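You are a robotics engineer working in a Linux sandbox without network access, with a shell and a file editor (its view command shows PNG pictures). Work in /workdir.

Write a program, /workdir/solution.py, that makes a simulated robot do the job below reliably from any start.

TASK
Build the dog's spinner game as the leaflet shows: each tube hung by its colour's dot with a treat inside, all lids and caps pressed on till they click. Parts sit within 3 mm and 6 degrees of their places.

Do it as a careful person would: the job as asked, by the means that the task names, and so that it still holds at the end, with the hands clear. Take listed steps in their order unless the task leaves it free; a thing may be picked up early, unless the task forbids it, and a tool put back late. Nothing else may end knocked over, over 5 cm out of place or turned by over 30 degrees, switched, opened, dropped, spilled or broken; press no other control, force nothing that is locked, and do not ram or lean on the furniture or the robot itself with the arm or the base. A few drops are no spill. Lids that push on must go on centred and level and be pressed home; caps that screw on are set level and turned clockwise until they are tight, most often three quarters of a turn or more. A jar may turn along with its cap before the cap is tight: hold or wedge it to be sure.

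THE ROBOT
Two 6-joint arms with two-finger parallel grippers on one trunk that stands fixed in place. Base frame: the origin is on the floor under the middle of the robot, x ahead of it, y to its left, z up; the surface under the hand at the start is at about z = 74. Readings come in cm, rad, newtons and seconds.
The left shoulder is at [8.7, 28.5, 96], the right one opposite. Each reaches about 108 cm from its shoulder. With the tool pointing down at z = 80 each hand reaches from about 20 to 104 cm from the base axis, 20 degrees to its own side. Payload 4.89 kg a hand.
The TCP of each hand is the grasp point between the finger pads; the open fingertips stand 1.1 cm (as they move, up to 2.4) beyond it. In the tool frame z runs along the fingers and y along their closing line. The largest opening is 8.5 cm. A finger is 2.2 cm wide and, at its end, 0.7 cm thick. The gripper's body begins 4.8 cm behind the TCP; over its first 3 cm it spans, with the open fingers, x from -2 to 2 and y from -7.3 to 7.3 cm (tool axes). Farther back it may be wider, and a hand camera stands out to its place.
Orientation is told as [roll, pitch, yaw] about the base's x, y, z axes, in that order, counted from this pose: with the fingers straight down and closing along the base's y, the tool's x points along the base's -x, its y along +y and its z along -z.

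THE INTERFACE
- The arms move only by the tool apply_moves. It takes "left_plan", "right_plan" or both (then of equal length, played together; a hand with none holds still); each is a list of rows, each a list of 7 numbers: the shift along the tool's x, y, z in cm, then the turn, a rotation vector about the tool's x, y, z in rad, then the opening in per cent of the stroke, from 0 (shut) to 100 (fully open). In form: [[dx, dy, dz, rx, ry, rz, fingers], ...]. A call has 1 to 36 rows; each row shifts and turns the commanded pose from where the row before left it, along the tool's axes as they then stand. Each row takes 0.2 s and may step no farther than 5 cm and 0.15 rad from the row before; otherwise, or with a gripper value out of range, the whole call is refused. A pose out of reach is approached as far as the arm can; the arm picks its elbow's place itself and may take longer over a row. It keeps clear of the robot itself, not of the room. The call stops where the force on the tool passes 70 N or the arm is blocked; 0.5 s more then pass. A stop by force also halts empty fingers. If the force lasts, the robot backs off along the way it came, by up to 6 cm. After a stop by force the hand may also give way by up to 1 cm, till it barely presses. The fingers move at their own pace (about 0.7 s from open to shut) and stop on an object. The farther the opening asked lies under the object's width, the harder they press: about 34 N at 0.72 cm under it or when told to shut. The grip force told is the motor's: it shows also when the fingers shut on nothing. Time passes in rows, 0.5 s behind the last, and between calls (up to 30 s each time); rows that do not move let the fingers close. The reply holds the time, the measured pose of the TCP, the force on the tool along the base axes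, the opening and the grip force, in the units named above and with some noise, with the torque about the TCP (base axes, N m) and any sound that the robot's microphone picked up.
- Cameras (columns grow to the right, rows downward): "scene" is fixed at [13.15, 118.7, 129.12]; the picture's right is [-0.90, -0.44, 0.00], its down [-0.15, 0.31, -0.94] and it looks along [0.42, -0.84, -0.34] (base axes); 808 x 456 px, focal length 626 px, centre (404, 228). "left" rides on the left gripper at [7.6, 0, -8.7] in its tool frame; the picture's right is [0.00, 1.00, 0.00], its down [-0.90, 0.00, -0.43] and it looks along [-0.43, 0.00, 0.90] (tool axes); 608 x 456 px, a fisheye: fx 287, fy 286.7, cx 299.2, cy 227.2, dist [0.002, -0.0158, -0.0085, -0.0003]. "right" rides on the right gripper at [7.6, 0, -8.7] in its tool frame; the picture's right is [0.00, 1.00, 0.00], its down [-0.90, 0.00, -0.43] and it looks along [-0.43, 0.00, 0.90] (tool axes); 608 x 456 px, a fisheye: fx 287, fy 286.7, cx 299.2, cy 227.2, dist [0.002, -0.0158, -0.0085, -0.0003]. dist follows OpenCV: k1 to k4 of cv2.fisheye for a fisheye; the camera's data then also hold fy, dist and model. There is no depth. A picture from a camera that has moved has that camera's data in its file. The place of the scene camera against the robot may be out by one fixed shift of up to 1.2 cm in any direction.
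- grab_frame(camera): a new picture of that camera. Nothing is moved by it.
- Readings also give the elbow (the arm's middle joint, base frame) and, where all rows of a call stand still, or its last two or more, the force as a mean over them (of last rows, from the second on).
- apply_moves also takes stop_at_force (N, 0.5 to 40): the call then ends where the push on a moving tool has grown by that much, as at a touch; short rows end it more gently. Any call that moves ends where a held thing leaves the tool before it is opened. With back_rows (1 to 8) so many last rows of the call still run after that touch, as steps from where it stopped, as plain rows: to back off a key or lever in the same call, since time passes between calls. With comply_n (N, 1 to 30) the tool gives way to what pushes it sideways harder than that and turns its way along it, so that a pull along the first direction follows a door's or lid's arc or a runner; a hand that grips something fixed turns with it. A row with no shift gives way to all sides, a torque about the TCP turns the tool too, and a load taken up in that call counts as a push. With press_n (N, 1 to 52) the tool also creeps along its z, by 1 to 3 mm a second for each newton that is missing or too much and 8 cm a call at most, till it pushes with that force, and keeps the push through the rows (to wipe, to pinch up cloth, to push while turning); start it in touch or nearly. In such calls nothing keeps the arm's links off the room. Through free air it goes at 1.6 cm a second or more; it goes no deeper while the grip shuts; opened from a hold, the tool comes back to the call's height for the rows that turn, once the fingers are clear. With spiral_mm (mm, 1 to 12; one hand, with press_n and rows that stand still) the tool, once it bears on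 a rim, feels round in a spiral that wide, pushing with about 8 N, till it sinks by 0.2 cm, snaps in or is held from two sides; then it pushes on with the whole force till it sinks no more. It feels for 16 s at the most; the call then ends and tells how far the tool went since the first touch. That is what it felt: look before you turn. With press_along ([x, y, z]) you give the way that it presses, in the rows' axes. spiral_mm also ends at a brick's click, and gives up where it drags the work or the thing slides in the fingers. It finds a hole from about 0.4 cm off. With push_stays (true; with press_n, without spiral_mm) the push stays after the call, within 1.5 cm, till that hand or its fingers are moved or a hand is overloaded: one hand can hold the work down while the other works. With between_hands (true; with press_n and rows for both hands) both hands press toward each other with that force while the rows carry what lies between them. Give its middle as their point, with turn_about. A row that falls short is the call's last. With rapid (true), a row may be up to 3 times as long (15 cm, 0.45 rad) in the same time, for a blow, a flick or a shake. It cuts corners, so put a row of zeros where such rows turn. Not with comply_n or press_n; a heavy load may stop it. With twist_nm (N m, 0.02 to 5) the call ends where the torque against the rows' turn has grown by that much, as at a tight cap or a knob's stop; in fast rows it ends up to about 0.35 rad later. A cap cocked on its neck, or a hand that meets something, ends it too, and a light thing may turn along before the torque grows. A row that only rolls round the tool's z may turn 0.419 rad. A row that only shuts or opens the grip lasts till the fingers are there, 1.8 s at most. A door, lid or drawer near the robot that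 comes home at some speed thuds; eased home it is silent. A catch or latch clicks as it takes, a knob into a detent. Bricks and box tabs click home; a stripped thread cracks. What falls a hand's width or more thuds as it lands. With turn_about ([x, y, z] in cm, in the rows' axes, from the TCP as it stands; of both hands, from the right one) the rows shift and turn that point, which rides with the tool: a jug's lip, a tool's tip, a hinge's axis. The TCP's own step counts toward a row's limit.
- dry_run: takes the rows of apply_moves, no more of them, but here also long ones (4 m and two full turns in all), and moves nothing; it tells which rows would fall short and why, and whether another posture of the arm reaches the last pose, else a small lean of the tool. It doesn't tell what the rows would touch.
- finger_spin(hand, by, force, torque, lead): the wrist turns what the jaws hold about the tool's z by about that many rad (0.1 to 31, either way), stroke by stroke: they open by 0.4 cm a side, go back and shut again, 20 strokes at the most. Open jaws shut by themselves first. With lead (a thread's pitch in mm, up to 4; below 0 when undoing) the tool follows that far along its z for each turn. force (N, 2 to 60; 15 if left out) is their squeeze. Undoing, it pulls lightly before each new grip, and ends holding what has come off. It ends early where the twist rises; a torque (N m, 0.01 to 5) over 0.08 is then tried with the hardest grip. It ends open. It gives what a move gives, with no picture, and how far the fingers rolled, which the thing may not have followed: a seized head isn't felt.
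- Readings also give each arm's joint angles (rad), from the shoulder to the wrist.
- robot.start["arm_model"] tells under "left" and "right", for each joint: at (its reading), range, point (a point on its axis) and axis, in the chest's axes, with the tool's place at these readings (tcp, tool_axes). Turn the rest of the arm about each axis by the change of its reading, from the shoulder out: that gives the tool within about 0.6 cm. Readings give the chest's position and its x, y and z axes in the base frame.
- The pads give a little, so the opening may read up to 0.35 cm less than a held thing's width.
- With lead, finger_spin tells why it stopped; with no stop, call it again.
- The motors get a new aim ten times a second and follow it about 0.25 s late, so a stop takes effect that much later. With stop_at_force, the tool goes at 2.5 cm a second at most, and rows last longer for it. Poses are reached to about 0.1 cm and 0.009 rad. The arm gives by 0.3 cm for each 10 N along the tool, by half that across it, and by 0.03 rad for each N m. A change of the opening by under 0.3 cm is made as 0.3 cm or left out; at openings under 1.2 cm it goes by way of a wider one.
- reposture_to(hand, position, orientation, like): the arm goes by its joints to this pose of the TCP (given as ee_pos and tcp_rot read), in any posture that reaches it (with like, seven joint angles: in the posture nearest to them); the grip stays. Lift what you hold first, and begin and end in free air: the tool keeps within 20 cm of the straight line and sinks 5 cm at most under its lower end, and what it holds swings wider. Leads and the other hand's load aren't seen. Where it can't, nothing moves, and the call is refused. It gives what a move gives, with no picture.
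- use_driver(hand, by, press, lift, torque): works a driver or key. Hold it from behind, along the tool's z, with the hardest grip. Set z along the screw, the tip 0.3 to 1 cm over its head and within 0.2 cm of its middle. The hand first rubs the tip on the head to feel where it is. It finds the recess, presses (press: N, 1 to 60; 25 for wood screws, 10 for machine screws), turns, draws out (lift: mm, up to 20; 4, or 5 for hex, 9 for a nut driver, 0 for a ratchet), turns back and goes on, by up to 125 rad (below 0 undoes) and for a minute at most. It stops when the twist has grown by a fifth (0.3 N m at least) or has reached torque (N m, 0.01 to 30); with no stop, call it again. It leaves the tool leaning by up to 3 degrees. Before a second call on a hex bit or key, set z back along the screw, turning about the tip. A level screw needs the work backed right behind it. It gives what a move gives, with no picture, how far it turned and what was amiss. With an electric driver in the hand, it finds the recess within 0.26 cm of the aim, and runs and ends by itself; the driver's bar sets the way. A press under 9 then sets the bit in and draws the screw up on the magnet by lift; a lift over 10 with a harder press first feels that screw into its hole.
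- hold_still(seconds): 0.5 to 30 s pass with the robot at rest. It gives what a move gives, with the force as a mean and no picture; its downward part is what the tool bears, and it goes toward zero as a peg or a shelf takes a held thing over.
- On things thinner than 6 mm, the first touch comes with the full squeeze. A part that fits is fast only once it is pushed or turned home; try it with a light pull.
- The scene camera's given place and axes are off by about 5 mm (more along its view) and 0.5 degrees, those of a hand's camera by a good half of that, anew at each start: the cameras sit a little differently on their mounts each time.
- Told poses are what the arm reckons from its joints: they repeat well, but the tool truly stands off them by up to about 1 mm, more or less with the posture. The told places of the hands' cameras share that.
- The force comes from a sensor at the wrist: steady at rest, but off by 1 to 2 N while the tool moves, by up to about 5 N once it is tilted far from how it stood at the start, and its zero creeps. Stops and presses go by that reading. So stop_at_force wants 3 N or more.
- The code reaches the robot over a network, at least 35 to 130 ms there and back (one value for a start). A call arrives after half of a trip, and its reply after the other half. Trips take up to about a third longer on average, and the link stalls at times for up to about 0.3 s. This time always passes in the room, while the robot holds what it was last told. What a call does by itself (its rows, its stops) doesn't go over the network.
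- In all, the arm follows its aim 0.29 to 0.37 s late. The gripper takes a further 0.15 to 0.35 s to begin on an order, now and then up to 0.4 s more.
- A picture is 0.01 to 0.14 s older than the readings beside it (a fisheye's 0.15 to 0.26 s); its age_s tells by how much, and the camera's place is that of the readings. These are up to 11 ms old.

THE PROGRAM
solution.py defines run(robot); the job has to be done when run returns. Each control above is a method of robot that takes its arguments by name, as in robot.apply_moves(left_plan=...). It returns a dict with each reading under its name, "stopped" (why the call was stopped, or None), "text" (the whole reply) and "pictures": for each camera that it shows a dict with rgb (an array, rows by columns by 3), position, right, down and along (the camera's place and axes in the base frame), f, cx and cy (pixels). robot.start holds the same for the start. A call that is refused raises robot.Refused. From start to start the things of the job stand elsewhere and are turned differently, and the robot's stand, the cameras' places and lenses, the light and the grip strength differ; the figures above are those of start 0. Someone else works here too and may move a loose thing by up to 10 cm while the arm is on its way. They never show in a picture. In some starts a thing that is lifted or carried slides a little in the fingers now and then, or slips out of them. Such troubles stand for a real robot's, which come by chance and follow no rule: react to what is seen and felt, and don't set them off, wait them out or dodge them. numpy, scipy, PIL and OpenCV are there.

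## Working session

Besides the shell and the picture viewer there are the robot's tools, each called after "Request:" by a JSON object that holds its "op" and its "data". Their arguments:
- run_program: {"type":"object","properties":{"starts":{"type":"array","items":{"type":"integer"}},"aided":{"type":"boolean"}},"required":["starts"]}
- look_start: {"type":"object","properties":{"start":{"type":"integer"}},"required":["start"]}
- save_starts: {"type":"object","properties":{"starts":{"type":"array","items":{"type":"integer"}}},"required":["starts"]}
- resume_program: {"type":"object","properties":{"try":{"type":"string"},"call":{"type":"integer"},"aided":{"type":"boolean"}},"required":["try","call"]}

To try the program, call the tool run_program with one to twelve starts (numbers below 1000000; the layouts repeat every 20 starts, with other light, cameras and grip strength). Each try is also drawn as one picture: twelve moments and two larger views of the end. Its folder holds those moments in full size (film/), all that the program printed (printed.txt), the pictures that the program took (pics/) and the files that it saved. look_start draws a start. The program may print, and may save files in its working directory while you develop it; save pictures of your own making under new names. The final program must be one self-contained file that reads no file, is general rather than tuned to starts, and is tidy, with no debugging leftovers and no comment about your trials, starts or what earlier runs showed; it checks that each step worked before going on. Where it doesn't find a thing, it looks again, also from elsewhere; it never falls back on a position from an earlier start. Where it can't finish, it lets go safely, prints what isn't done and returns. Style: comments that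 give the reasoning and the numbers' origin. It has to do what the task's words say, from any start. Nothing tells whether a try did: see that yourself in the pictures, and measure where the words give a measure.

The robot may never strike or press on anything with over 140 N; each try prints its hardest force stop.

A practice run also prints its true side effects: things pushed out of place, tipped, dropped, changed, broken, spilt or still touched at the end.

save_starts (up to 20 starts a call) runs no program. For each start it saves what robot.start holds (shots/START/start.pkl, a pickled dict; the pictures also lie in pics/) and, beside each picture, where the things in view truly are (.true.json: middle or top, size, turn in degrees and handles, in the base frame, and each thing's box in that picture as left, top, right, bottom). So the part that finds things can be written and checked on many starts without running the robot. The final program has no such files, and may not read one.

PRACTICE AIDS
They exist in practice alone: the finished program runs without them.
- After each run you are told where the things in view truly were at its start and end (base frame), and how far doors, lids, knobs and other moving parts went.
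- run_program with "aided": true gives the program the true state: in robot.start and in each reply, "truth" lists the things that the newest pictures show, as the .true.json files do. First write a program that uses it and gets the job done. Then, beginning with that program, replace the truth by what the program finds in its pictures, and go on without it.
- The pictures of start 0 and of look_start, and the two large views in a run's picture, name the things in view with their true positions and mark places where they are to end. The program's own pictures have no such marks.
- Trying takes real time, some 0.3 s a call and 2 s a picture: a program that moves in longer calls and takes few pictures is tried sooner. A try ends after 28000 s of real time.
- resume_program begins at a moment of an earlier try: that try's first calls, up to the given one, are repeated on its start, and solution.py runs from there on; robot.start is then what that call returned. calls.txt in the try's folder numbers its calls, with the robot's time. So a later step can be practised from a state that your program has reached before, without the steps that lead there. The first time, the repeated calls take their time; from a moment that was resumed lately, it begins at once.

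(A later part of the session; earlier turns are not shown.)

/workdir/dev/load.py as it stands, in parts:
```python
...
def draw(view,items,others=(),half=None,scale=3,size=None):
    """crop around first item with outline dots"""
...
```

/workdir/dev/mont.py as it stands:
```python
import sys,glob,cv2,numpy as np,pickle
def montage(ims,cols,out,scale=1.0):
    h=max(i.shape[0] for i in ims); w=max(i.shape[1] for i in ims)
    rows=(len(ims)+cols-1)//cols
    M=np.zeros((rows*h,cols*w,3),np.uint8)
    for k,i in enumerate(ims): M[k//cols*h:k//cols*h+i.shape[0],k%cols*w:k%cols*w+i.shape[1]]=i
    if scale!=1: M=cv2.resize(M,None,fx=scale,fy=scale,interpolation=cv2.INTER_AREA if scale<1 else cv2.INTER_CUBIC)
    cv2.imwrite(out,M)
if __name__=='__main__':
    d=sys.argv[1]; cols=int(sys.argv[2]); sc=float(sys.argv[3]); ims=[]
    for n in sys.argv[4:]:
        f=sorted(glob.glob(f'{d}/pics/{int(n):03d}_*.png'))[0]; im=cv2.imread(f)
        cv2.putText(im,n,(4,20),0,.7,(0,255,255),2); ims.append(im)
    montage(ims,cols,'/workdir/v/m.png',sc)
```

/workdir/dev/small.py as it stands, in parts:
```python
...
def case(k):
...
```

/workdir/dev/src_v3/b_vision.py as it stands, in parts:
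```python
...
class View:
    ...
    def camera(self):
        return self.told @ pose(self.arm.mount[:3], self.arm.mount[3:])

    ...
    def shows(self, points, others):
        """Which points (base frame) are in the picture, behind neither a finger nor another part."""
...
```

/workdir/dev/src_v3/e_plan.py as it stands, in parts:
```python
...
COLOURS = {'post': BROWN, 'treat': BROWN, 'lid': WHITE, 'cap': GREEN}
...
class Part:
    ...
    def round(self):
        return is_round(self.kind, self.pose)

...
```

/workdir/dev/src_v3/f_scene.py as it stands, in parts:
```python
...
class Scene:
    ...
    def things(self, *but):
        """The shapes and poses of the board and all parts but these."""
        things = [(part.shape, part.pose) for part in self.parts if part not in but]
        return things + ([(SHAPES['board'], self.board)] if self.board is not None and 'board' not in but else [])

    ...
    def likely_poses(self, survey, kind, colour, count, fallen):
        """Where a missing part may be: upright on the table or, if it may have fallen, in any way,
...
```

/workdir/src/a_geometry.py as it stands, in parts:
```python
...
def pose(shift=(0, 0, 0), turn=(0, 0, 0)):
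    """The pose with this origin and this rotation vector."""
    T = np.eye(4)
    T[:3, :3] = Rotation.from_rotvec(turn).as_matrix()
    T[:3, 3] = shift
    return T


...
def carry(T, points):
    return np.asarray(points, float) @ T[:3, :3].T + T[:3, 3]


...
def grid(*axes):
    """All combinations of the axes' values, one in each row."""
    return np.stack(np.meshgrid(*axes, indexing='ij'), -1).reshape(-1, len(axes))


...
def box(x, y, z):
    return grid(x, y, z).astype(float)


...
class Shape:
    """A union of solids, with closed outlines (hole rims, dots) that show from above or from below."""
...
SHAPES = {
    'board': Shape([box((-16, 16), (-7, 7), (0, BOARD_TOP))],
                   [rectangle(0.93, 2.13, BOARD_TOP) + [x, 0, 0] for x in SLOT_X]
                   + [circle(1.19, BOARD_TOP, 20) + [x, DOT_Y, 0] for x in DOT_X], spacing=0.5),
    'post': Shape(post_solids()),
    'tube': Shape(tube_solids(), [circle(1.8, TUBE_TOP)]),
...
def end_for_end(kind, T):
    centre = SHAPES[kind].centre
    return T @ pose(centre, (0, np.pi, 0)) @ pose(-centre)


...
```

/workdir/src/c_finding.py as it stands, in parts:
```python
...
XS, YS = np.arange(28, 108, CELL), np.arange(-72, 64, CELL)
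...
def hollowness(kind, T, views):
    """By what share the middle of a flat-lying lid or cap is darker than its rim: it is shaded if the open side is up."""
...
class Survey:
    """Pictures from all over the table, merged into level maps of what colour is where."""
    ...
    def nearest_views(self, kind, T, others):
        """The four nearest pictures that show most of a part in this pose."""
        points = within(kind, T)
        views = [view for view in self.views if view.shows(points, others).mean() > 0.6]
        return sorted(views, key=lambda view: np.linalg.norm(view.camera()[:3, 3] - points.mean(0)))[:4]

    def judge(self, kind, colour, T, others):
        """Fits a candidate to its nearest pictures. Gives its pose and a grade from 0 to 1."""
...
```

```bash
cd /workdir && cat src/d_arm.py src/e_plan.py src/g_planner.py; cp -r src dev/src_v4
```

```text
# ---------------------------------------------------------------------------- the arms


class Setback(Exception):
    """A step did not work or something is not where it was. The table is looked over anew."""


class Arm:
    """One arm. The robot's rows are relative, so this keeps track of the pose that it aims at."""

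    def __init__(self, robot, name):
        self.robot, self.name = robot, name
        self.side = 1 if name == 'left' else -1
        self.readings = robot.start
        self.aim = self.measured()
        self.asked = self.opening()
        self.heard = ''
        self.offsets = []  # for each picture, how the camera's told place stood to the told TCP
        self.mount = np.zeros(6)  # how the camera stands off its told pose
        self.cast = None  # the camera's colour cast
        self.load = self.load_pose = None  # the part in the fingers, and its pose in the tool's axes
        self.taken_from = self.taken_width = None  # the load's pose and the opening when it was taken
        self.base = np.array(robot.start['arm_model'][name]['point'][0]) + robot.start['chest position']

    def measured(self):
        T = pose(self.readings[self.name + '_ee_pos'])
        T[:3, :3] = Rotation.from_euler('xyz', self.readings[self.name + '_tcp_rot']).as_matrix() @ DOWN
        return T

    def opening(self):
        return self.readings[self.name + '_opening']

    def squeeze(self):
        return self.readings[self.name + '_grip_force']

    def force(self):
        return np.array(self.readings.get(self.name + '_mean force', self.readings[self.name + '_ft_force']))

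    def look(self):
        return View(self.robot.grab_frame(camera=self.name)['pictures'][self.name], self)

    def take(self, part):
        self.taken_from, self.taken_width = part.pose, self.opening()
        self.load, self.load_pose = part, inverse(self.measured()) @ part.squared(self.measured())

    def holds(self):
        return self.taken_width > 1 and abs(self.opening() - self.taken_width) < 0.3 and self.squeeze() > 0.5

    def carried(self):
        """Points on the load, in the tool's axes."""
        return carry(self.load_pose, self.load.shape.corners) if self.load else np.zeros((0, 3))

    def tool_for(self, goal):
        """The tool's pose that brings the load to the goal, with the closing line level."""
        T = levelled(goal @ inverse(self.load_pose))
        end = (0, 0, PIN_Z if self.load.kind == 'tube' else 0)  # the end that has to go in
        return pose(carry(goal, end) - carry(T @ self.load_pose, end)) @ T

    def release(self):
        """Opens the fingers just clear of the load, and gives that part."""
        part, self.load = self.load, None
        part.pose = self.measured() @ self.load_pose
        self.move(opening=self.taken_width + 2 * RELEASE_GAP)
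        return part

    # The lengths below are those of robot.start['arm_model']: the wrist's centre lies 24.2 behind
    # the TCP, 13.3 beside the arm's plane and 10 beyond the forearm; the two long links make 81.7.

    def bearing(self, T):
        """The direction of the arm's plane, and the wrist's centre as seen from the shoulder."""
        wrist = T[:3, 3] - 24.2 * T[:3, 2] - self.base
        aside = np.arcsin(min(1, 13.3 / np.hypot(*wrist[:2])))
        return np.arctan2(wrist[1], wrist[0]) + self.side * aside, wrist

    def wrist_joints(self, T):
        """The centres of the wrist's three housings, from the hand back to the forearm."""
        bearing, wrist = self.bearing(T)
        normal = heading(bearing + np.pi / 2)
        middle = wrist - 10 * unit(np.cross(T[:3, 2], normal))
        return self.base + [wrist, middle, middle - (wrist @ normal) * normal]

    def slack(self, T):
        """By how many cm the arm could stretch or fold farther in this pose; below 0 if it can't take it."""
        wrist, middle, forearm = self.wrist_joints(T)
        if angle_between(T[:3, 0], unit(middle - wrist)) > 163 * DEG:  # the last joint ends at 175
            return -1.0
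        stretch = np.linalg.norm(forearm - self.base)
        return min(80.5 - stretch, stretch - 16.5)  # folded to 15, the two links meet

    def body(self, T, *openings):
        """Points on the hand, at these openings, and on the wrist."""
        hand = carry(T, np.vstack([hand_points(round(opening, 1)) for opening in openings]))
        return np.vstack([hand, *(self.wrist_joints(T)[:, None] + HOUSING)])

    def between(self, start, goal, step):
        """Poses along a straight line. The hand turns the way round that its last joint allows."""
        ends = []
        for T in (start, goal):
            (yaw, *tilts), bearing = Rotation.from_matrix(T[:3, :3] @ DOWN).as_euler('ZXY'), self.bearing(T)[0]
            ends.append(np.array([*T[:3, 3], bearing + wrap(yaw - bearing), *tilts]))
        change = ends[1] - ends[0]
        count = int(np.ceil(max(np.linalg.norm(change[:3]) / step, np.linalg.norm(change[3:]) / 0.12, 1)))
        inner = [ends[0] + change * k / count for k in range(1, count)]
        return [pose(p[:3], Rotation.from_euler('ZXY', p[3:]).as_rotvec()) @ tool_pose((0, 0, 0), 0) for p in inner] + [goal]

    def move(self, *goals, opening=None, step=4.0, touch=None):
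        """Goes through the poses. Gives why it stopped early, or None.

        With touch, it goes slowly and stops where the push on the tool has grown by that much.
        """
        if opening is not None:
            self.asked = float(np.clip(opening, 0, STROKE))
        poses = [self.aim]
        for goal in goals:
            poses += self.between(poses[-1], goal, step)
        poses += [poses[-1]] * 2  # the arm follows 0.35 s late; two still rows let it arrive
        options = {'stop_at_force': touch} if touch else {}
        self.heard = ''
        for first in range(0, len(poses) - 1, 36):
            stretch = poses[first:first + 37]
            steps = [inverse(a) @ b for a, b in zip(stretch, stretch[1:])]
            rows = [np.round([*T[:3, 3], *Rotation.from_matrix(T[:3, :3]).as_rotvec(), 100 * self.asked / STROKE], 6)
                    .tolist() for T in steps]
            self.readings = self.robot.apply_moves(**{self.name + '_plan': rows}, **options)
            self.heard += str(self.readings.get('heard') or '')
            self.aim = stretch[-1]
            stopped = self.readings['stopped']
            if stopped:
                self.aim = self.measured()
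                if 'left the tool' in stopped and not self.load:  # the empty fingers only came off something
                    return self.move(*goals[-1:], step=step, touch=touch)
                return stopped
            if 'out of reach' in self.readings['text'] and np.linalg.norm((self.measured() - self.aim)[:3, 3]) > 0.5:
                self.aim = self.measured()
                raise Setback(f'a pose is out of the {self.name} arm\'s reach')
        return None

    def feel_in(self):
        """Feels round in a spiral, pressing straight down, until the load sinks into its seat."""
        still = [0.0] * 6 + [100 * self.asked / STROKE]
        self.readings = self.robot.apply_moves(**{self.name + '_plan': [still] * 2}, press_n=10, spiral_mm=5,
                                               press_along=(-self.aim[2, :3]).round(6).tolist())
        self.heard = str(self.readings.get('heard') or '')
        self.aim = self.measured()

    def go(self, *goals, **how):
        """A move through free air that has to arrive."""
        stopped = self.move(*goals, **how)
        miss = inverse(self.aim) @ self.measured()
        # Poses are reached to 1 mm and 0.009 rad; beyond that it is the tracked aim that is off.
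        if np.linalg.norm(miss[:3, 3]) > 0.15 or Rotation.from_matrix(miss[:3, :3]).magnitude() > 0.012:
            self.aim = self.measured()
        if stopped or np.linalg.norm(miss[:3, 3]) > 1.5:
            raise Setback(f'the {self.name} arm did not arrive: {stopped}')


# ---------------------------------------------------------------------------- free space

FINE = 0.2
MARGINS = (0.2, 0.4, 0.8, 1.4, 2.2)
STAND_HEIGHT, STAND_SLOPE = 27.0, 5.3  # the steeper card stand's top is 5 cm behind its foot
CLUTTER_HEIGHT = 2.5  # the other kits' pieces on the table are about 2 cm high
HOUSING = lathe((2, -5.7), (4.2, -4.2), (6, 0), count=16)  # the lower half of a ball round a wrist joint


@functools.lru_cache(maxsize=None)
def hand_points(opening):
    """Points on the fingers, the gripper, its camera and the wrist, in the tool's axes."""
    behind = [box((3, 9.6), (-2.2, 2.2), (-7.2, -12.5)), lathe((4.5, -14), (5.5, -29), count=12)]
    points = []
    for k, corners in enumerate(hand_solids(opening) + behind):
        faces = corners[ConvexHull(corners).simplices]
        points += [corners] + [along(face[i - 1], face[i], 0.5 if k < 2 else 1.5) for face in faces for i in range(3)]
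    return np.unique(np.vstack(points).round(2), axis=0)


class Room:
    """A map of how high things stand. What is clear of it at one height is clear straight above."""

    def __init__(self, things, clutter, wall, table):
        self.table = table
        size = (round(len(YS) * CELL / FINE), round(len(XS) * CELL / FINE))
        heights = CLUTTER_HEIGHT * cv2.resize(clutter.astype(np.float32), size)
        x = XS[0] + FINE * np.arange(size[1])
        heights = np.maximum(heights, ((x - wall + 0.5) * STAND_SLOPE).clip(0, STAND_HEIGHT)[:, None]).astype(np.float32)
        for solid, T in [(solid, T) for shape, T in things for solid in shape.solids]:
            corners, planes = carry(T, solid.corners), solid.planes @ inverse(T)
            footprint = np.zeros(heights.shape, np.uint8)
            outline = cv2.convexHull(np.column_stack(self.cells(corners, heights.shape)[::-1]).astype(np.int32))
            i, j = np.nonzero(cv2.fillConvexPoly(footprint, outline, 1))
            roof = planes[planes[:, 2] > 0.3]
            tops = -(np.outer(x[i], roof[:, 0]) + np.outer(YS[0] + FINE * j, roof[:, 1]) + roof[:, 3]) / roof[:, 2]
            heights[i, j] = np.maximum(heights[i, j], tops.min(1, initial=corners[:, 2].max()) - table)
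        disks = [cv2.getStructuringElement(cv2.MORPH_ELLIPSE, (2 * round(m / FINE) + 1,) * 2) for m in MARGINS]
        self.heights = np.array([cv2.dilate(heights, disk) for disk in disks])

    @staticmethod
    def cells(points, shape):
        cells = np.rint((points[:, :2] - [XS[0], YS[0]]) / FINE).astype(int)
        return cells[:, 0].clip(0, shape[0] - 1), cells[:, 1].clip(0, shape[1] - 1)

    def gaps(self, points):
        """How high the points stand over what lies within each of the MARGINS around them."""
        i, j = self.cells(points, self.heights.shape[1:])
        return (points[:, 2] - self.table - self.heights[:, i, j]).min(1)

    def clearance(self, points):
        """How many of the MARGINS the points keep from everything; 0 if they touch."""
        return int((self.gaps(points) > 0.15).sum())


# ---------------------------------------------------------------------------- parts and grips

STAGES = ('post', 'tube', 'treat', 'lid', 'cap')  # the leaflet's order
COUNTS = {'post': 4, 'tube': 3, 'treat': 3, 'lid': 3, 'cap': 4}
COLOURS = {'post': BROWN, 'treat': BROWN, 'lid': WHITE, 'cap': GREEN}
# Where a part is gripped: the height of that point on its axis, and how far behind the fingertips it lies.
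GRIPS = {'post': (9.1, 1.9), 'tube': (7.4, 1.9), 'treat': (1.1, 0.7), 'lid': (0.85, 0.55), 'cap': (0.85, 0.55)}
LYING_TUBE_GRIP = (8.3, 0.55)  # here the fingers close along the pins, so they keep above the hubs
LOWER_GRIPS = (7.2, 3.6, 1.0)
LEANS = np.array([0, 10, -10, 18, -18, 26, -26, 35]) * DEG
# A quarter turn begins at one of these leans and ends at the other side's. Beyond 45 degrees
# one way the camera comes down on the table, and beyond 55 the other way the wrist does.
TURNING_LEANS = np.array([-55, -50, -45, -35, 40, 45]) * DEG
GAPS = (1.0, 0.45)  # between each finger and the part, on the way down: the usual and a tight one
CRAMPED = (np.inf, 6, 3, 1, 0.3, 0)  # the cost of a pose by how many MARGINS it keeps


@dataclass(eq=False)
class Part:
    kind: str
    colour: int
    pose: np.ndarray
    place: int = None  # its number along the board once it is fitted
    clicked: bool = False

    @property
    def shape(self):
        return SHAPES[self.kind]

    @property
    def upright(self):
        return self.kind == 'treat' or self.pose[2, 2] > 0.97

    @property
    def round(self):
        return is_round(self.kind, self.pose)

    def middle(self):
        return carry(self.pose, self.shape.centre)

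    def holds(self):
        """The points at which it can be gripped, each with how far behind the fingertips it lies. The
        first is the usual one; the others serve to draw a fallen part out of a corner."""
        height, depth = LYING_TUBE_GRIP if self.kind == 'tube' and not self.upright else GRIPS[self.kind]
        others = LOWER_GRIPS if self.kind in ('post', 'tube') and not self.upright else ()
        return [(carry(self.pose, (0, 0, z)), depth) for z in (height, *others)]

    def closing_lines(self):
        """The level directions along which the fingers can close on it, with its width there."""
        size = self.shape.high - self.shape.low
        if self.round:
            lines = [(heading(a), size[1]) for a in np.arange(0, 180, 15) * DEG]
        elif self.kind in ('post', 'cap'):
            lines = [(self.pose[:3, k], size[k]) for k in (0, 1) if abs(self.pose[2, k]) < 0.6]
        elif self.upright:  # on the flats that are clear of the pins: on its corners a tube can roll in the jaws
            lines = [(heading(yaw_of(self.pose[:3, 1]) + flat * FACET), 4.1) for flat in (0.5, -0.5, 1.5, -1.5)]
        else:
            lines = [(np.cross(self.pose[:3, 2], UP), size[1])]
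        return [(sign * heading(yaw_of(line)), width) for line, width in lines for sign in (1, -1)]

    def squared(self, T):
        """Its pose once the tool at T has closed on it: the pads turn a post's or a cap's faces flat to them."""
        if self.kind not in ('post', 'cap'):
            return self.pose
        closing = T[:3, 1]
        face = max((sign * self.pose[:3, k] for k in (0, 1) for sign in (1, -1)), key=closing.dot)
        about = carry(self.pose, carry(inverse(self.pose) @ T, (0, 0, 1)) * UP)  # on its axis, between the pads
        return pose(about, unit(np.cross(face, closing)) * angle_between(face, closing)) @ pose(-about) @ self.pose

    def rest_nearest(self, T):
        """The way of resting, over the origin, that takes the least turn from the pose T."""
        up = T[2, :3]  # the upright in the part's own axes
        if self.kind in ('tube', 'lid') and abs(up[2]) < 0.7:
            wanted = unit(up * [1, 1, 0])
        else:
            wanted = np.sign(up) * (abs(up) == abs(up).max())
        turned = T @ pose(turn=unit(np.cross(wanted, up)) * angle_between(wanted, up))
        return resting(self.kind, Rotation.from_matrix(turned[:3, :3]).as_rotvec())


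@dataclass
class Grip:
    """One way to take a part."""
    arm: Arm
    part: Part
    tool: np.ndarray
    width: float
    opening: float
    cost: float

    def in_hand(self):
        return inverse(self.tool) @ self.part.squared(self.tool)


@dataclass
class Plan:
    """A grip, and the poses to which it takes the part and the tool: at a place on the board or on the table."""
    grip: Grip
    goal: np.ndarray
    tool: np.ndarray
    cost: float
    place: int = None


def lift_for_tips(T, width):
    """How much higher the tool must stand for its fingertips to keep 2.5 mm off the plane z = 0."""
    return max(0, 0.25 - carry(T, box((-1.1, 1.1), [0], [fingertip(width)]))[:, 2].min())


def gripping_pose(hold, closing, width, lean, room):
    """The tool's pose with the pads on a grip point, as deep as what lies under the fingertips allows
    while they still reach that point."""
    point, depth = hold
    T = tool_pose(point, yaw_of(closing) - np.pi / 2, lean) @ pose((0, 0, depth - fingertip(width)))
    reach = width / 2 + GAPS[-1] + 0.75
    tips = carry(T, grid((-1.1, 0, 1.1), (-reach, -width / 2, width / 2, reach), [fingertip(width)]))
    lift = 0.25 - room.gaps(tips)[0]
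    return raised(T, np.clip(lift, 0, point[2] - tips[:, 2].min()))


def turned_to_closing(goal, in_hand, closing):
    """The goal of a round part, turned about the upright so that the fingers close along `closing`."""
    return spun(goal, yaw_of(closing) - yaw_of((goal @ inverse(in_hand))[:3, 1]), goal[:3, 3])


# ---------------------------------------------------------------------------- choosing what to do


def cheapest(plans):
    return min(filter(None, plans), key=lambda plan: plan.cost, default=None)


class Planner:
    """Chooses the next part, the arm and the grip, so that both ends of the way are in reach and free."""

    def __init__(self, scene, arms):
        self.scene, self.arms = scene, arms
        self.failed = []  # grips that came to nothing; others are preferred to those like them

    def strain(self, arm, T, room, *openings, carried=()):
        """The cost of taking this pose from above: infinite if out of reach or in the way of something."""
        slack = min(arm.slack(T), arm.slack(self.scene.aloft(T, carried)))
        if slack < 0.5 or T[1, 3] * arm.side < -28:  # farther across is the other arm's side
            return np.inf
        return CRAMPED[room.clearance(arm.body(T, *openings))] + 0.4 * max(0, 3 - slack)

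    def grip(self, arm, part, T, width, room):
        """The grip with the tool in this pose, or None."""
        yaw, lean = yaw_and_lean(T)
        # An upright hand sees and presses best; one that leans its camera up sees least.
        cost = abs(lean) / (10 * DEG) * (1 if lean > 0 else 1.4) + 0.1 * abs(yaw)
        cost += 1.5 * (part.kind == 'post' and width > 2) + 0.01 * max(0, -T[1, 3] * arm.side)
        cost += 4 * sum(other.arm is arm and np.allclose(other.tool[:, 3], T[:, 3], atol=2)
                        and other.tool[:3, 1] @ T[:3, 1] > 0.9 for other in self.failed)
        turns = (-FACET / 2, FACET / 2) if part.kind == 'lid' and part.upright else (0,)  # to feel for its flats
        grips = []
        for k, gap in enumerate(GAPS):
            strain = max(self.strain(arm, spun(T, turn, part.middle()), room, width, width + 2 * gap,
                                     carried=carry(inverse(T) @ part.pose, part.shape.corners)) for turn in turns)
            if strain < np.inf:
                grips.append(Grip(arm, part, T, width, width + 2 * gap, cost + strain + 3 * k))
            if strain <= CRAMPED[2]:
                break
        return cheapest(grips)

    def grips(self, part):
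        room = self.scene.room(part)
        ways = itertools.product(self.arms, part.holds(), part.closing_lines(), LEANS)
        grips = [self.grip(arm, part, gripping_pose(hold, closing, width, lean, room), width, room)
                 for arm, hold, (closing, width), lean in ways]
        return sorted(filter(None, grips), key=lambda grip: grip.cost)

    def ways_down(self, part, righting=True):
        """Grips, each with a way in which the part can then be set down: as it rests or, if it has
        fallen, a quarter turn about the closing line from that. The cheapest come first.
        With righting, only those that leave it upright or at least more so than it is."""
        if part.upright:
            return [(grip, part.rest_nearest(part.pose)) for grip in self.grips(part)]
        room, found = self.scene.room(part), []
        itself = Room([(part.shape, part.pose)], np.zeros_like(self.scene.top), np.inf, self.scene.table)
        ways = itertools.product(enumerate(part.holds()), part.closing_lines(), np.append(LEANS, TURNING_LEANS))
        for (k, hold), (closing, width), lean in ways:
            deepest = gripping_pose(hold, closing, width, lean, room)
            held = part.squared(deepest)
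            for turn in (0, np.pi / 2, -np.pi / 2):
                rest = part.rest_nearest(pose(turn=turn * closing) @ held)
                there = rest @ inverse(held) @ deepest
                lean_there = yaw_and_lean(there)[1]
                if (righting and rest[2, 2] < min(0.9, part.pose[2, 2] + 0.4)
                        or not min(TURNING_LEANS) - 0.02 < lean_there < max(TURNING_LEANS) + 0.02):
                    continue
                # The fingertips must keep off the table at that end too.
                T = held @ inverse(rest) @ raised(there, lift_for_tips(there, width))
                for grip in filter(None, (self.grip(arm, part, T, width, room) for arm in self.arms)):
                    if itself.clearance(carry(T, hand_points(round(grip.opening, 1)))):
                        # Held low, a part that is stood up would graze the fingers all along as they leave.
                        grip.cost += abs(lean_there) + 2 * k * (rest[2, 2] > 0.9)
                        found.append((grip, rest))
        return sorted(found, key=lambda entry: entry[0].cost)

    def placing(self, grip, goal, room, place=None):
        """The plan that takes the gripped part to the goal, or None."""
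        in_hand = grip.in_hand()
        T = goal @ inverse(in_hand)
        cost = grip.cost + 0.1 * abs(yaw_and_lean(T)[0]) + self.strain(
            grip.arm, T, room, grip.width, grip.width + 2 * RELEASE_GAP, carried=carry(in_hand, grip.part.shape.corners))
        if place is None:
            cost += CRAMPED[room.clearance(carry(raised(goal, 0.3), grip.part.shape.points))]
        return Plan(grip, goal, T, cost, place) if cost < np.inf else None

    def direct_plan(self, kind, place, grips):
        """The cheapest plan that takes one of the grips to the place, or None."""
        scene, best = self.scene, None
        home, room = scene.home(kind, place), scene.room(*scene.mates(kind, place))
        if kind == 'treat':  # it is let go with its middle just over the tube's mouth
            home = level(scene.mouth(place) - 0.15 * UP, 0)
        # A lid that is held from front and back keeps its tube from tipping on the pins under the push.
        lines = [scene.board[:3, k] for k in ((0, 1) if kind in ('post', 'treat') else (1,))]
        for grip in grips:
            if best and grip.cost >= best.cost:
                break
            if kind == 'tube' and grip.part.colour != scene.dots[place]:
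                continue
            in_hand = grip.in_hand()
            if grip.part.round:
                goals = [turned_to_closing(home, in_hand, sign * line) for line in lines for sign in (1, -1)]
            else:
                goals = [home, home @ level((0, 0, 0), np.pi)]
            best = cheapest([best] + [self.placing(grip, goal, room, place) for goal in goals
                                      if max(abs((goal @ inverse(in_hand))[:3, 1] @ line) for line in lines) > 0.9])
        return best

    def free_spots(self, part):
        """Open spots well within the table's top and the arms' reach, the best first."""
        scene = self.scene
        free = scene.top & (XS < scene.wall)[:, None] & ~scene.clutter & ~covered(scene.things(part), 0)
        space, cells = ndimage.distance_transform_edt(free).ravel() * CELL, grid(XS, YS)
        worth = np.minimum(space, 9) - 0.03 * np.linalg.norm(cells - part.pose[:2, 3], axis=1)
        worth[(space < 4.5) | (cells[:, 0] > 84) | (abs(cells[:, 1]) > 50)] = -np.inf
        spots = []
        while len(spots) < 8 and worth.max() > -np.inf:
            spots.append(cells[worth.argmax()])
            worth[np.linalg.norm(cells - spots[-1], axis=1) < 10] = -np.inf
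        return spots

    def table_plans(self, part, options):
        """For each free spot and turn, the cheapest way to set the part down there. options holds
        grips, each with the way in which the part is to rest."""
        room = self.scene.room(part)
        for spot, yaw in itertools.product(self.free_spots(part), np.arange(0, 360, 30) * DEG):
            plan = cheapest(self.placing(grip, level((*spot, self.scene.table), yaw) @ rest, room)
                            for grip, rest in options[:6])
            if plan:
                yield plan

    def onward_cost(self, part):
        """The cost of the part's next step from where it lies: a quarter turn, or the way to its place."""
        if not part.upright:
            return min([grip.cost for grip, _ in self.ways_down(part)] + [np.inf])
        if part.kind != self.scene.stage():
            return 0.0
        grips = self.grips(part)
        plan = cheapest(self.direct_plan(part.kind, place, grips) for place in self.scene.open_places(part.kind))
        return plan.cost if plan else np.inf

    def detour_plan(self, part):
        """A plan to set the part down where, and turned so that, its next step can be done."""
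        was, judged = part.pose, []
        for plan in sorted(self.table_plans(part, self.ways_down(part, righting=False)), key=lambda plan: plan.cost):
            part.pose = plan.goal
            plan.cost += self.onward_cost(part)
            part.pose = was
            judged.append(plan)
            if len(judged) > 8 and cheapest(judged).cost < np.inf:
                break
        return cheapest(plan for plan in judged if plan.cost < np.inf)

    def clearing_plan(self, part):
        """A plan to take the nearest neighbour that can be taken out of a cramped part's way."""
        def distance(T):
            return np.linalg.norm((T - part.pose)[:2, 3])

        for other in sorted(self.scene.loose(), key=lambda other: distance(other.pose)):
            if other is not part and distance(other.pose) < 16:
                plans = self.table_plans(other, self.ways_down(other, righting=False))
                plan = cheapest(plan for plan in plans if distance(plan.goal) > 20)
                if plan:
                    return plan
        return None

    def next_plan(self):
        scene, kind = self.scene, self.scene.stage()
        for part in scene.strays():  # first, as they may lie in the way
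            plan = cheapest([*self.table_plans(part, self.ways_down(part)), self.detour_plan(part)])
            if plan:
                return plan
        ready = [part for part in scene.loose(kind) if part not in scene.strays()]
        grips = sorted((grip for part in ready for grip in self.grips(part)), key=lambda grip: grip.cost)
        plans = list(filter(None, (self.direct_plan(kind, place, grips) for place in scene.open_places(kind))))
        if plans:  # the hardest place goes first, while there is the widest choice of parts for it
            easiest = min(plan.grip.cost for plan in plans)
            return max((plan for plan in plans if plan.grip.cost < easiest + 4), key=lambda plan: plan.cost)
        for make, parts in ((self.detour_plan, ready), (self.clearing_plan, scene.loose(kind))):
            plan = next(filter(None, map(make, parts)), None)
            if plan:
                return plan
        raise Setback(f'no {kind} is seen where it can be taken')
```

View /workdir/runs/039_start63/film.png

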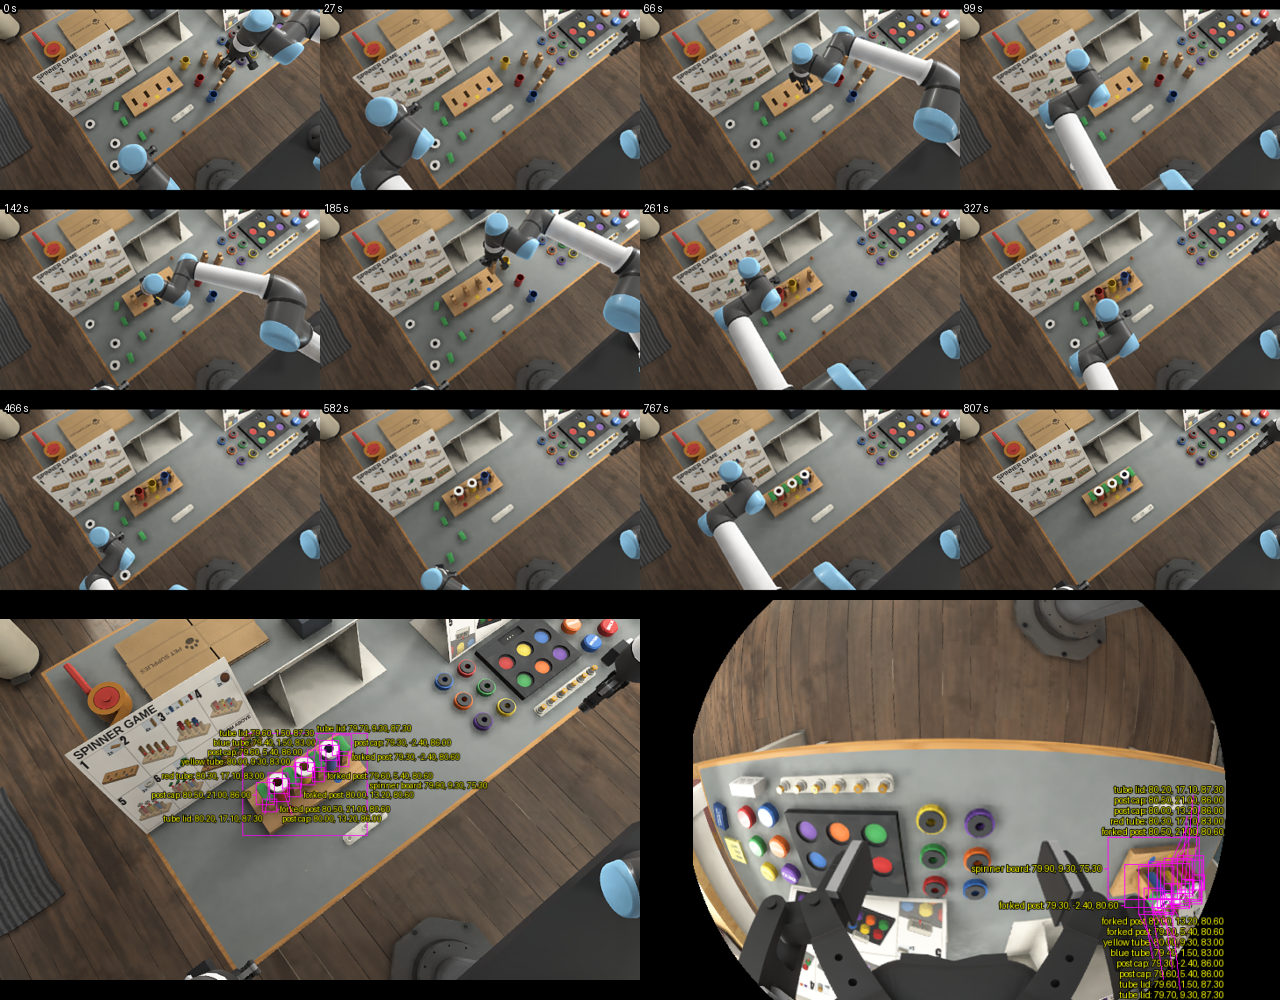

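```bash
cd /workdir && cat dev/small.py; cat dev/ed.py; cat dev/load.py; cat dev/drop2.py; timeout 500 python3 dev/small.py near 2>&1 | cut -c1-200
```

```text
"""Recorded lid/cap drops of run 038: python3 dev/small.py [near|all] [case numbers]"""
from cases import *
import load
CASES=[(40,342,375,'lid',(68.8,31.5,74.7),0),(40,429,507,'lid',None,180),(42,346,425,'lid',(54.8,18.3,76),143),(42,474,553,'lid',(59.4,25.6,74.7),180),
 (43,427,510,'lid',(72.1,24.5,76.1),40),(46,476,522,'lid',(72.9,32.2,75.5),22),(40,617,688,'cap',(52.8,39.7,74.9),180),(40,745,784,'cap',(76.6,23.6,74.9),180),
 (42,659,692,'cap',(58.4,18.4,77.4),180),(43,621,654,'cap',(63.8,24,74.9),-1),(43,673,700,'cap',(57.6,16.6,75.2),90),(43,782,847,'cap',(79.2,6.1,87.5),94)]
_V={}
def case(k):
    s,a,b,kind,c,tilt=CASES[k]; run=f'038_start{s}'
    if run not in _V: _V[run]=replay(run)[0]
    V=_V[run]; views=[v for n,v in V.items() if a<n<=b]; tr=open(f'/workdir/runs/{run}/trace.txt').read(); tr=tr[:tr.index(f'[{a}] SETBACK')]
    T=truth([v for n,v in V.items() if n<=b]); B=[t for t in T if 'board' in t['name']][0]
    sc=Scene(); sc.table=float(re.search(r'SURVEY table (\S+)',tr)[1]); sc.board=level((*B['centre'][:2],sc.table),B['yaw']*DEG); sc.dots=(RED,YELLOW,BLUE)
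    sc.board,_=fit(SHAPES['board'],sc.board,views[:12],(.3,.3,0,0,0,.02))
    done=[(k,p) for k in('post','tube') for p in range(COUNTS[k])]+[(m[1],int(m[2])) for m in re.finditer(r'CONFIRM (lid|cap) (\d)',tr)]
    sc.parts=[Part(k,sc.dots[p] if k=='tube' else COLOURS[k],sc.home(k,p),p) for k,p in done]
    now=truth(views)
    for t in now:
        k=NAMES[t['name']]
        if k in('lid','cap') and t['tilt']<5 and t['centre'][2]<75 and (c is None or np.linalg.norm(np.subtract(t['centre'],c))>1.5):
            sc.parts.append(Part(k,COLOURS[k],level((*t['centre'][:2],sc.table),t['yaw']*DEG)))
    sv=Survey(views,sc.table); sc.top=Survey(views[:12],sc.table).table_top(); sc.wall=float(re.search(r'wall (\S+)',tr)[1])
    return sc,views,kind,c,tilt
if __name__=='__main__':
  for k in map(int,sys.argv[2:]) if sys.argv[2:] else range(len(CASES)):
    sc,views,kind,c,tilt=case(k); t0=time.time(); out=f'{k} {kind} {c} {tilt}'
    if sys.argv[1]=='near':
        c=c or (83,12,75); sc.top=sc.top&(np.linalg.norm(grid(XS,YS)-c[:2],axis=1)<6).reshape(sc.top.shape)
        views=views[:12]+[v for v in views[12:] if np.linalg.norm(v.camera()[:3,3]-c)<31][:4]
    else: views=views[:12]
    sv=Survey(views,sc.table); P=sc.likely_poses(sv,kind,COLOURS[kind],3,True)
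    for T,g in sv.search(kind,COLOURS[kind],P,sc.things(),True)[:4]: out+=f" | {g:.2f} {carry(T,SHAPES[kind].centre).round(1).tolist()} {np.degrees(np.arccos(np.clip(T[2,2],-1,1))):.0f}"
    print(out,f'({len(views)} views, {len(P)} poses, {time.time()-t0:.0f} s)',flush=True)
def _p(f): return '/workdir/'+(f if '/' in f else 'src/'+f+'.py')
def sub(f,a,b,c=1):
    f=_p(f); s=open(f).read(); assert a in s,(f,a); open(f,'w').write(s.replace(a,b,c))
def cut(f,a,b,new):
    """replace from a up to (not including) b"""
    f=_p(f); s=open(f).read(); i=s.index(a); j=s.index(b,i); open(f,'w').write(s[:i]+new+s[j:])
import glob,pickle,sys,time
src=''.join(open(f).read() for f in sorted(glob.glob('/workdir/src/*.py')))
exec(compile(src,'solution','exec'),globals())
np.set_printoptions(precision=3,suppress=True,linewidth=170)
sys.path.insert(0,'/workdir/dev')
from mont import montage
class FakeArm:
    def __init__(s,name): s.name=name; s.mount=np.zeros(6); s.last=None; s.cast=None; s.offsets=[]
    def measured(s):
        T=pose(s.last[s.name+'_ee_pos']); T[:3,:3]=Rotation.from_euler('xyz',s.last[s.name+'_tcp_rot']).as_matrix()@DOWN; return T
    def opening(s): return s.last[s.name+'_opening']
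def load(run,arms=None):
    L=pickle.load(open(f'/workdir/runs/{run}/log.pkl','rb')); arms=arms or {h:FakeArm(h) for h in('left','right')}; V=[]
    for l in L:
        if 'pic' not in l or l['cam']=='scene': continue
        a=arms[l['cam']]; a.last=l['last']; v=View(l['pic'],a); v.tag=l['tag']; v.truth=l['reply'].get('truth'); V.append(v)
    return V,arms
def draw(view,items,others=(),half=None,scale=3,size=None):
    """crop around first item with outline dots"""
    sh,T=items[0]; uv=view.project(carry(T,sh.corners)); c=(uv.min(0)+uv.max(0))/2; half=half or (uv.max(0)-uv.min(0)).max()/2+10
    if size: scale=size/2/half
    n=int(2*half*scale); M=np.array([[scale,0,n/2-scale*c[0]],[0,scale,n/2-scale*c[1]]])
    im=cv2.warpAffine(view.rgb[:,:,::-1].copy(),M,(n,n),flags=cv2.INTER_CUBIC)
    for sh,T in items:
        P,_=sh.outline(carry(inverse(T),view.camera()[:3,3])); P=carry(T,P); ok=view.shows(P,others)
        for q in view.project(P[ok])@M[:,:2].T+M[:,2]: cv2.circle(im,(int(q[0]*16),int(q[1]*16)),14,(255,0,255),-1,cv2.LINE_AA,4)
    return im


# ---- practice rig: lets go of lids and caps (and the last treat) in mid-air to exercise the recovery
_rng = np.random.default_rng()
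_inst = Job.install
def _drop_install(j, plan):
    arm, part = plan.grip.arm, plan.grip.part
    if (part.kind in ('lid', 'cap') or part.kind == 'treat' and len(j.scene.open_places('treat')) < 3) and not _S.get('dropped'):
        _S['dropped'] = True
        a, b = j.scene.aloft(arm.aim, arm.carried()), j.scene.aloft(plan.tool, arm.carried())
        share = min(1, _rng.uniform(0.1, 1.15))
        way = arm.between(a, b, 0.3); T = way[int(share * (len(way) - 1))]
        j.travel(arm, T)
        tilt = _rng.normal(0, 6 * DEG, 3) * [1, 1, 0]
        arm.move(arm.aim @ pose(turn=tilt))
        w = arm.opening(); arm.move(opening=w + 1.0); heard = arm.heard; arm.move(raised(levelled(arm.aim), 3))
        _tr('DROPPED', part.kind, 'share', round(float(share), 2), T[:3, 3], heard)
        raise Setback('test drop')
    _inst(j, plan); _S['dropped'] = False
Job.install = _drop_install
_next = Planner.next_plan
def _next_or_skip(p):
    try: return _next(p)
    except Setback:
        s = p.scene; k = s.stage(); place = s.open_places(k)[0]; _tr('SKIP', k, place); _dump()
        s.parts = [q for q in s.parts if q not in s.strays()] + [Part(k, COLOURS[k], s.home(k, place), place, True)]; _S['dropped'] = False
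        if s.stage() is None: raise
        return _next_or_skip(p)
Planner.next_plan = _next_or_skip
0 lid (68.8, 31.5, 74.7) 0 | 0.76 [68.9, 31.6, 74.8] 0 | 0.13 [68.9, 31.8, 76.5] 90 (15 views, 4 poses, 2 s)
1 lid None 180 | 0.76 [88.7, 15.7, 74.8] 180 | 0.06 [86.3, 13.6, 76.5] 90 | 0.00 [84.6, 11.3, 76.5] 90 (16 views, 4 poses, 2 s)
2 lid (54.8, 18.3, 76) 143 | 0.15 [55.2, 18.3, 74.8] 0 | 0.11 [54.9, 18.5, 76.5] 90 | 0.04 [54.2, 15.6, 77.7] 87 | 0.04 [55.7, 13.9, 76.5] 90 (16 views, 4 poses, 3 s)
numpy/_core/fromnumeric.py:3860: RuntimeWarning: Mean of empty slice.
  return _methods._mean(a, axis=axis, dtype=dtype,
numpy/_core/_methods.py:144: RuntimeWarning: invalid value encountered in scalar divide
  ret = ret.dtype.type(ret / rcount)
3 lid (59.4, 25.6, 74.7) 180 | 0.74 [59.4, 25.7, 74.8] 180 | 0.14 [58.2, 25.8, 76.5] 90 (16 views, 4 poses, 2 s)
4 lid (72.1, 24.5, 76.1) 40 | 0.64 [72.3, 24.4, 76.0] 49 (16 views, 4 poses, 2 s)
5 lid (72.9, 32.2, 75.5) 22 | 0.56 [73.0, 32.3, 74.7] 0 | 0.23 [72.3, 31.3, 76.5] 90 (15 views, 4 poses, 2 s)
6 cap (52.8, 39.7, 74.9) 180 (12 views, 0 poses, 1 s)
7 cap (76.6, 23.6, 74.9) 180 | 0.76 [76.6, 23.4, 74.6] 78 (15 views, 5 poses, 4 s)
8 cap (58.4, 18.4, 77.4) 180 | 0.79 [58.4, 18.4, 77.2] 81 (15 views, 5 poses, 3 s)
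9 cap (63.8, 24, 74.9) -1 | 0.80 [63.8, 24.2, 74.7] 73 (15 views, 3 poses, 2 s)
10 cap (57.6, 16.6, 75.2) 90 | 0.83 [57.6, 16.6, 75.3] 90 (12 views, 3 poses, 2 s)
11 cap (79.2, 6.1, 87.5) 94 (16 views, 3 poses, 3 s)
```

```bash
cd /workdir && cat > dev/t1.py <<'E'
from small import *
ims=[]
for k in (7,8,9,6,2,4,5,11):
    sc,views,kind,c,tilt=case(k)
    views=views[:12]+[v for v in views[12:] if np.linalg.norm(v.camera()[:3,3]-c)<31][:4]
    sv=Survey(views,sc.table)
    near=sorted([v for v in views if v.shows(np.array([c],float),sc.things())[0]],key=lambda v:np.linalg.norm(v.camera()[:3,3]-c))[:3]
    for v in near: ims.append(draw(v,[(Shape([box((-.1,.1),(-.1,.1),(-.1,.1))]),pose(c))],half=50,size=200))
    if k in (7,8,9):
      sc.top=sc.top&(np.linalg.norm(grid(XS,YS)-c[:2],axis=1)<6).reshape(sc.top.shape)
      for T in sc.likely_poses(sv,kind,COLOURS[kind],3,True):
        for U in (T,end_for_end(kind,T)):
            W,g=sv.judge(kind,COLOURS[kind],U,sc.things())
            print(k,round(np.degrees(np.arccos(np.clip(U[2,2],-1,1)))),'->',round(np.degrees(np.arccos(np.clip(W[2,2],-1,1)))),round(g,2),(carry(W,SHAPES[kind].corners)[:,2].min()-sc.table).round(2), hollowness(kind,W,sv.nearest_views(kind,W,sc.things())[:3]).round(2) if abs(W[2,2])>.9 else '')
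rows=[np.hstack([cv2.resize(i,(200,200)) for i in ims[a:a+6]]+[np.zeros((200,200,3),np.uint8)]*(6-len(ims[a:a+6]))) for a in range(0,len(ims),6)]
cv2.imwrite('/workdir/v/m.png',np.vstack(rows))
E
cd dev && python3 t1.py 2>&1 | tail -40
```

```text
numpy/_core/fromnumeric.py:3860: RuntimeWarning: Mean of empty slice.
  return _methods._mean(a, axis=axis, dtype=dtype,
numpy/_core/_methods.py:144: RuntimeWarning: invalid value encountered in scalar divide
  ret = ret.dtype.type(ret / rcount)
7 0 -> 0 0.71 0.0 0.52
7 180 -> 180 0.69 -0.0 0.52
7 90 -> 87 0.62 -1.04 
7 90 -> 78 0.76 -1.06 
7 90 -> 90 0.33 0.0 
7 90 -> 80 0.39 -0.53 
7 90 -> 83 0.0 2.31 
7 90 -> 90 0.0 2.6 
7 0 -> 0 0.0 0.0 nan
7 180 -> 180 0.0 -0.0 nan
8 0 -> 0 0.76 2.6 0.63
8 180 -> 180 0.7 2.6 0.67
8 90 -> 93 0.67 1.79 
8 90 -> 81 0.79 1.72 
8 90 -> 90 0.39 2.6 
8 90 -> 87 0.5 2.05 
8 90 -> 90 0.49 0.0 
8 90 -> 89 0.53 -0.59 
8 90 -> 90 0.0 0.0 
8 90 -> 90 0.0 0.0 
9 0 -> 0 0.85 0.0 0.6
9 180 -> 180 0.75 -0.0 0.6
9 90 -> 73 0.8 -0.79 
9 90 -> 80 0.77 -0.88 
9 90 -> 80 0.5 -1.01 
9 90 -> 90 0.31 0.0 
```

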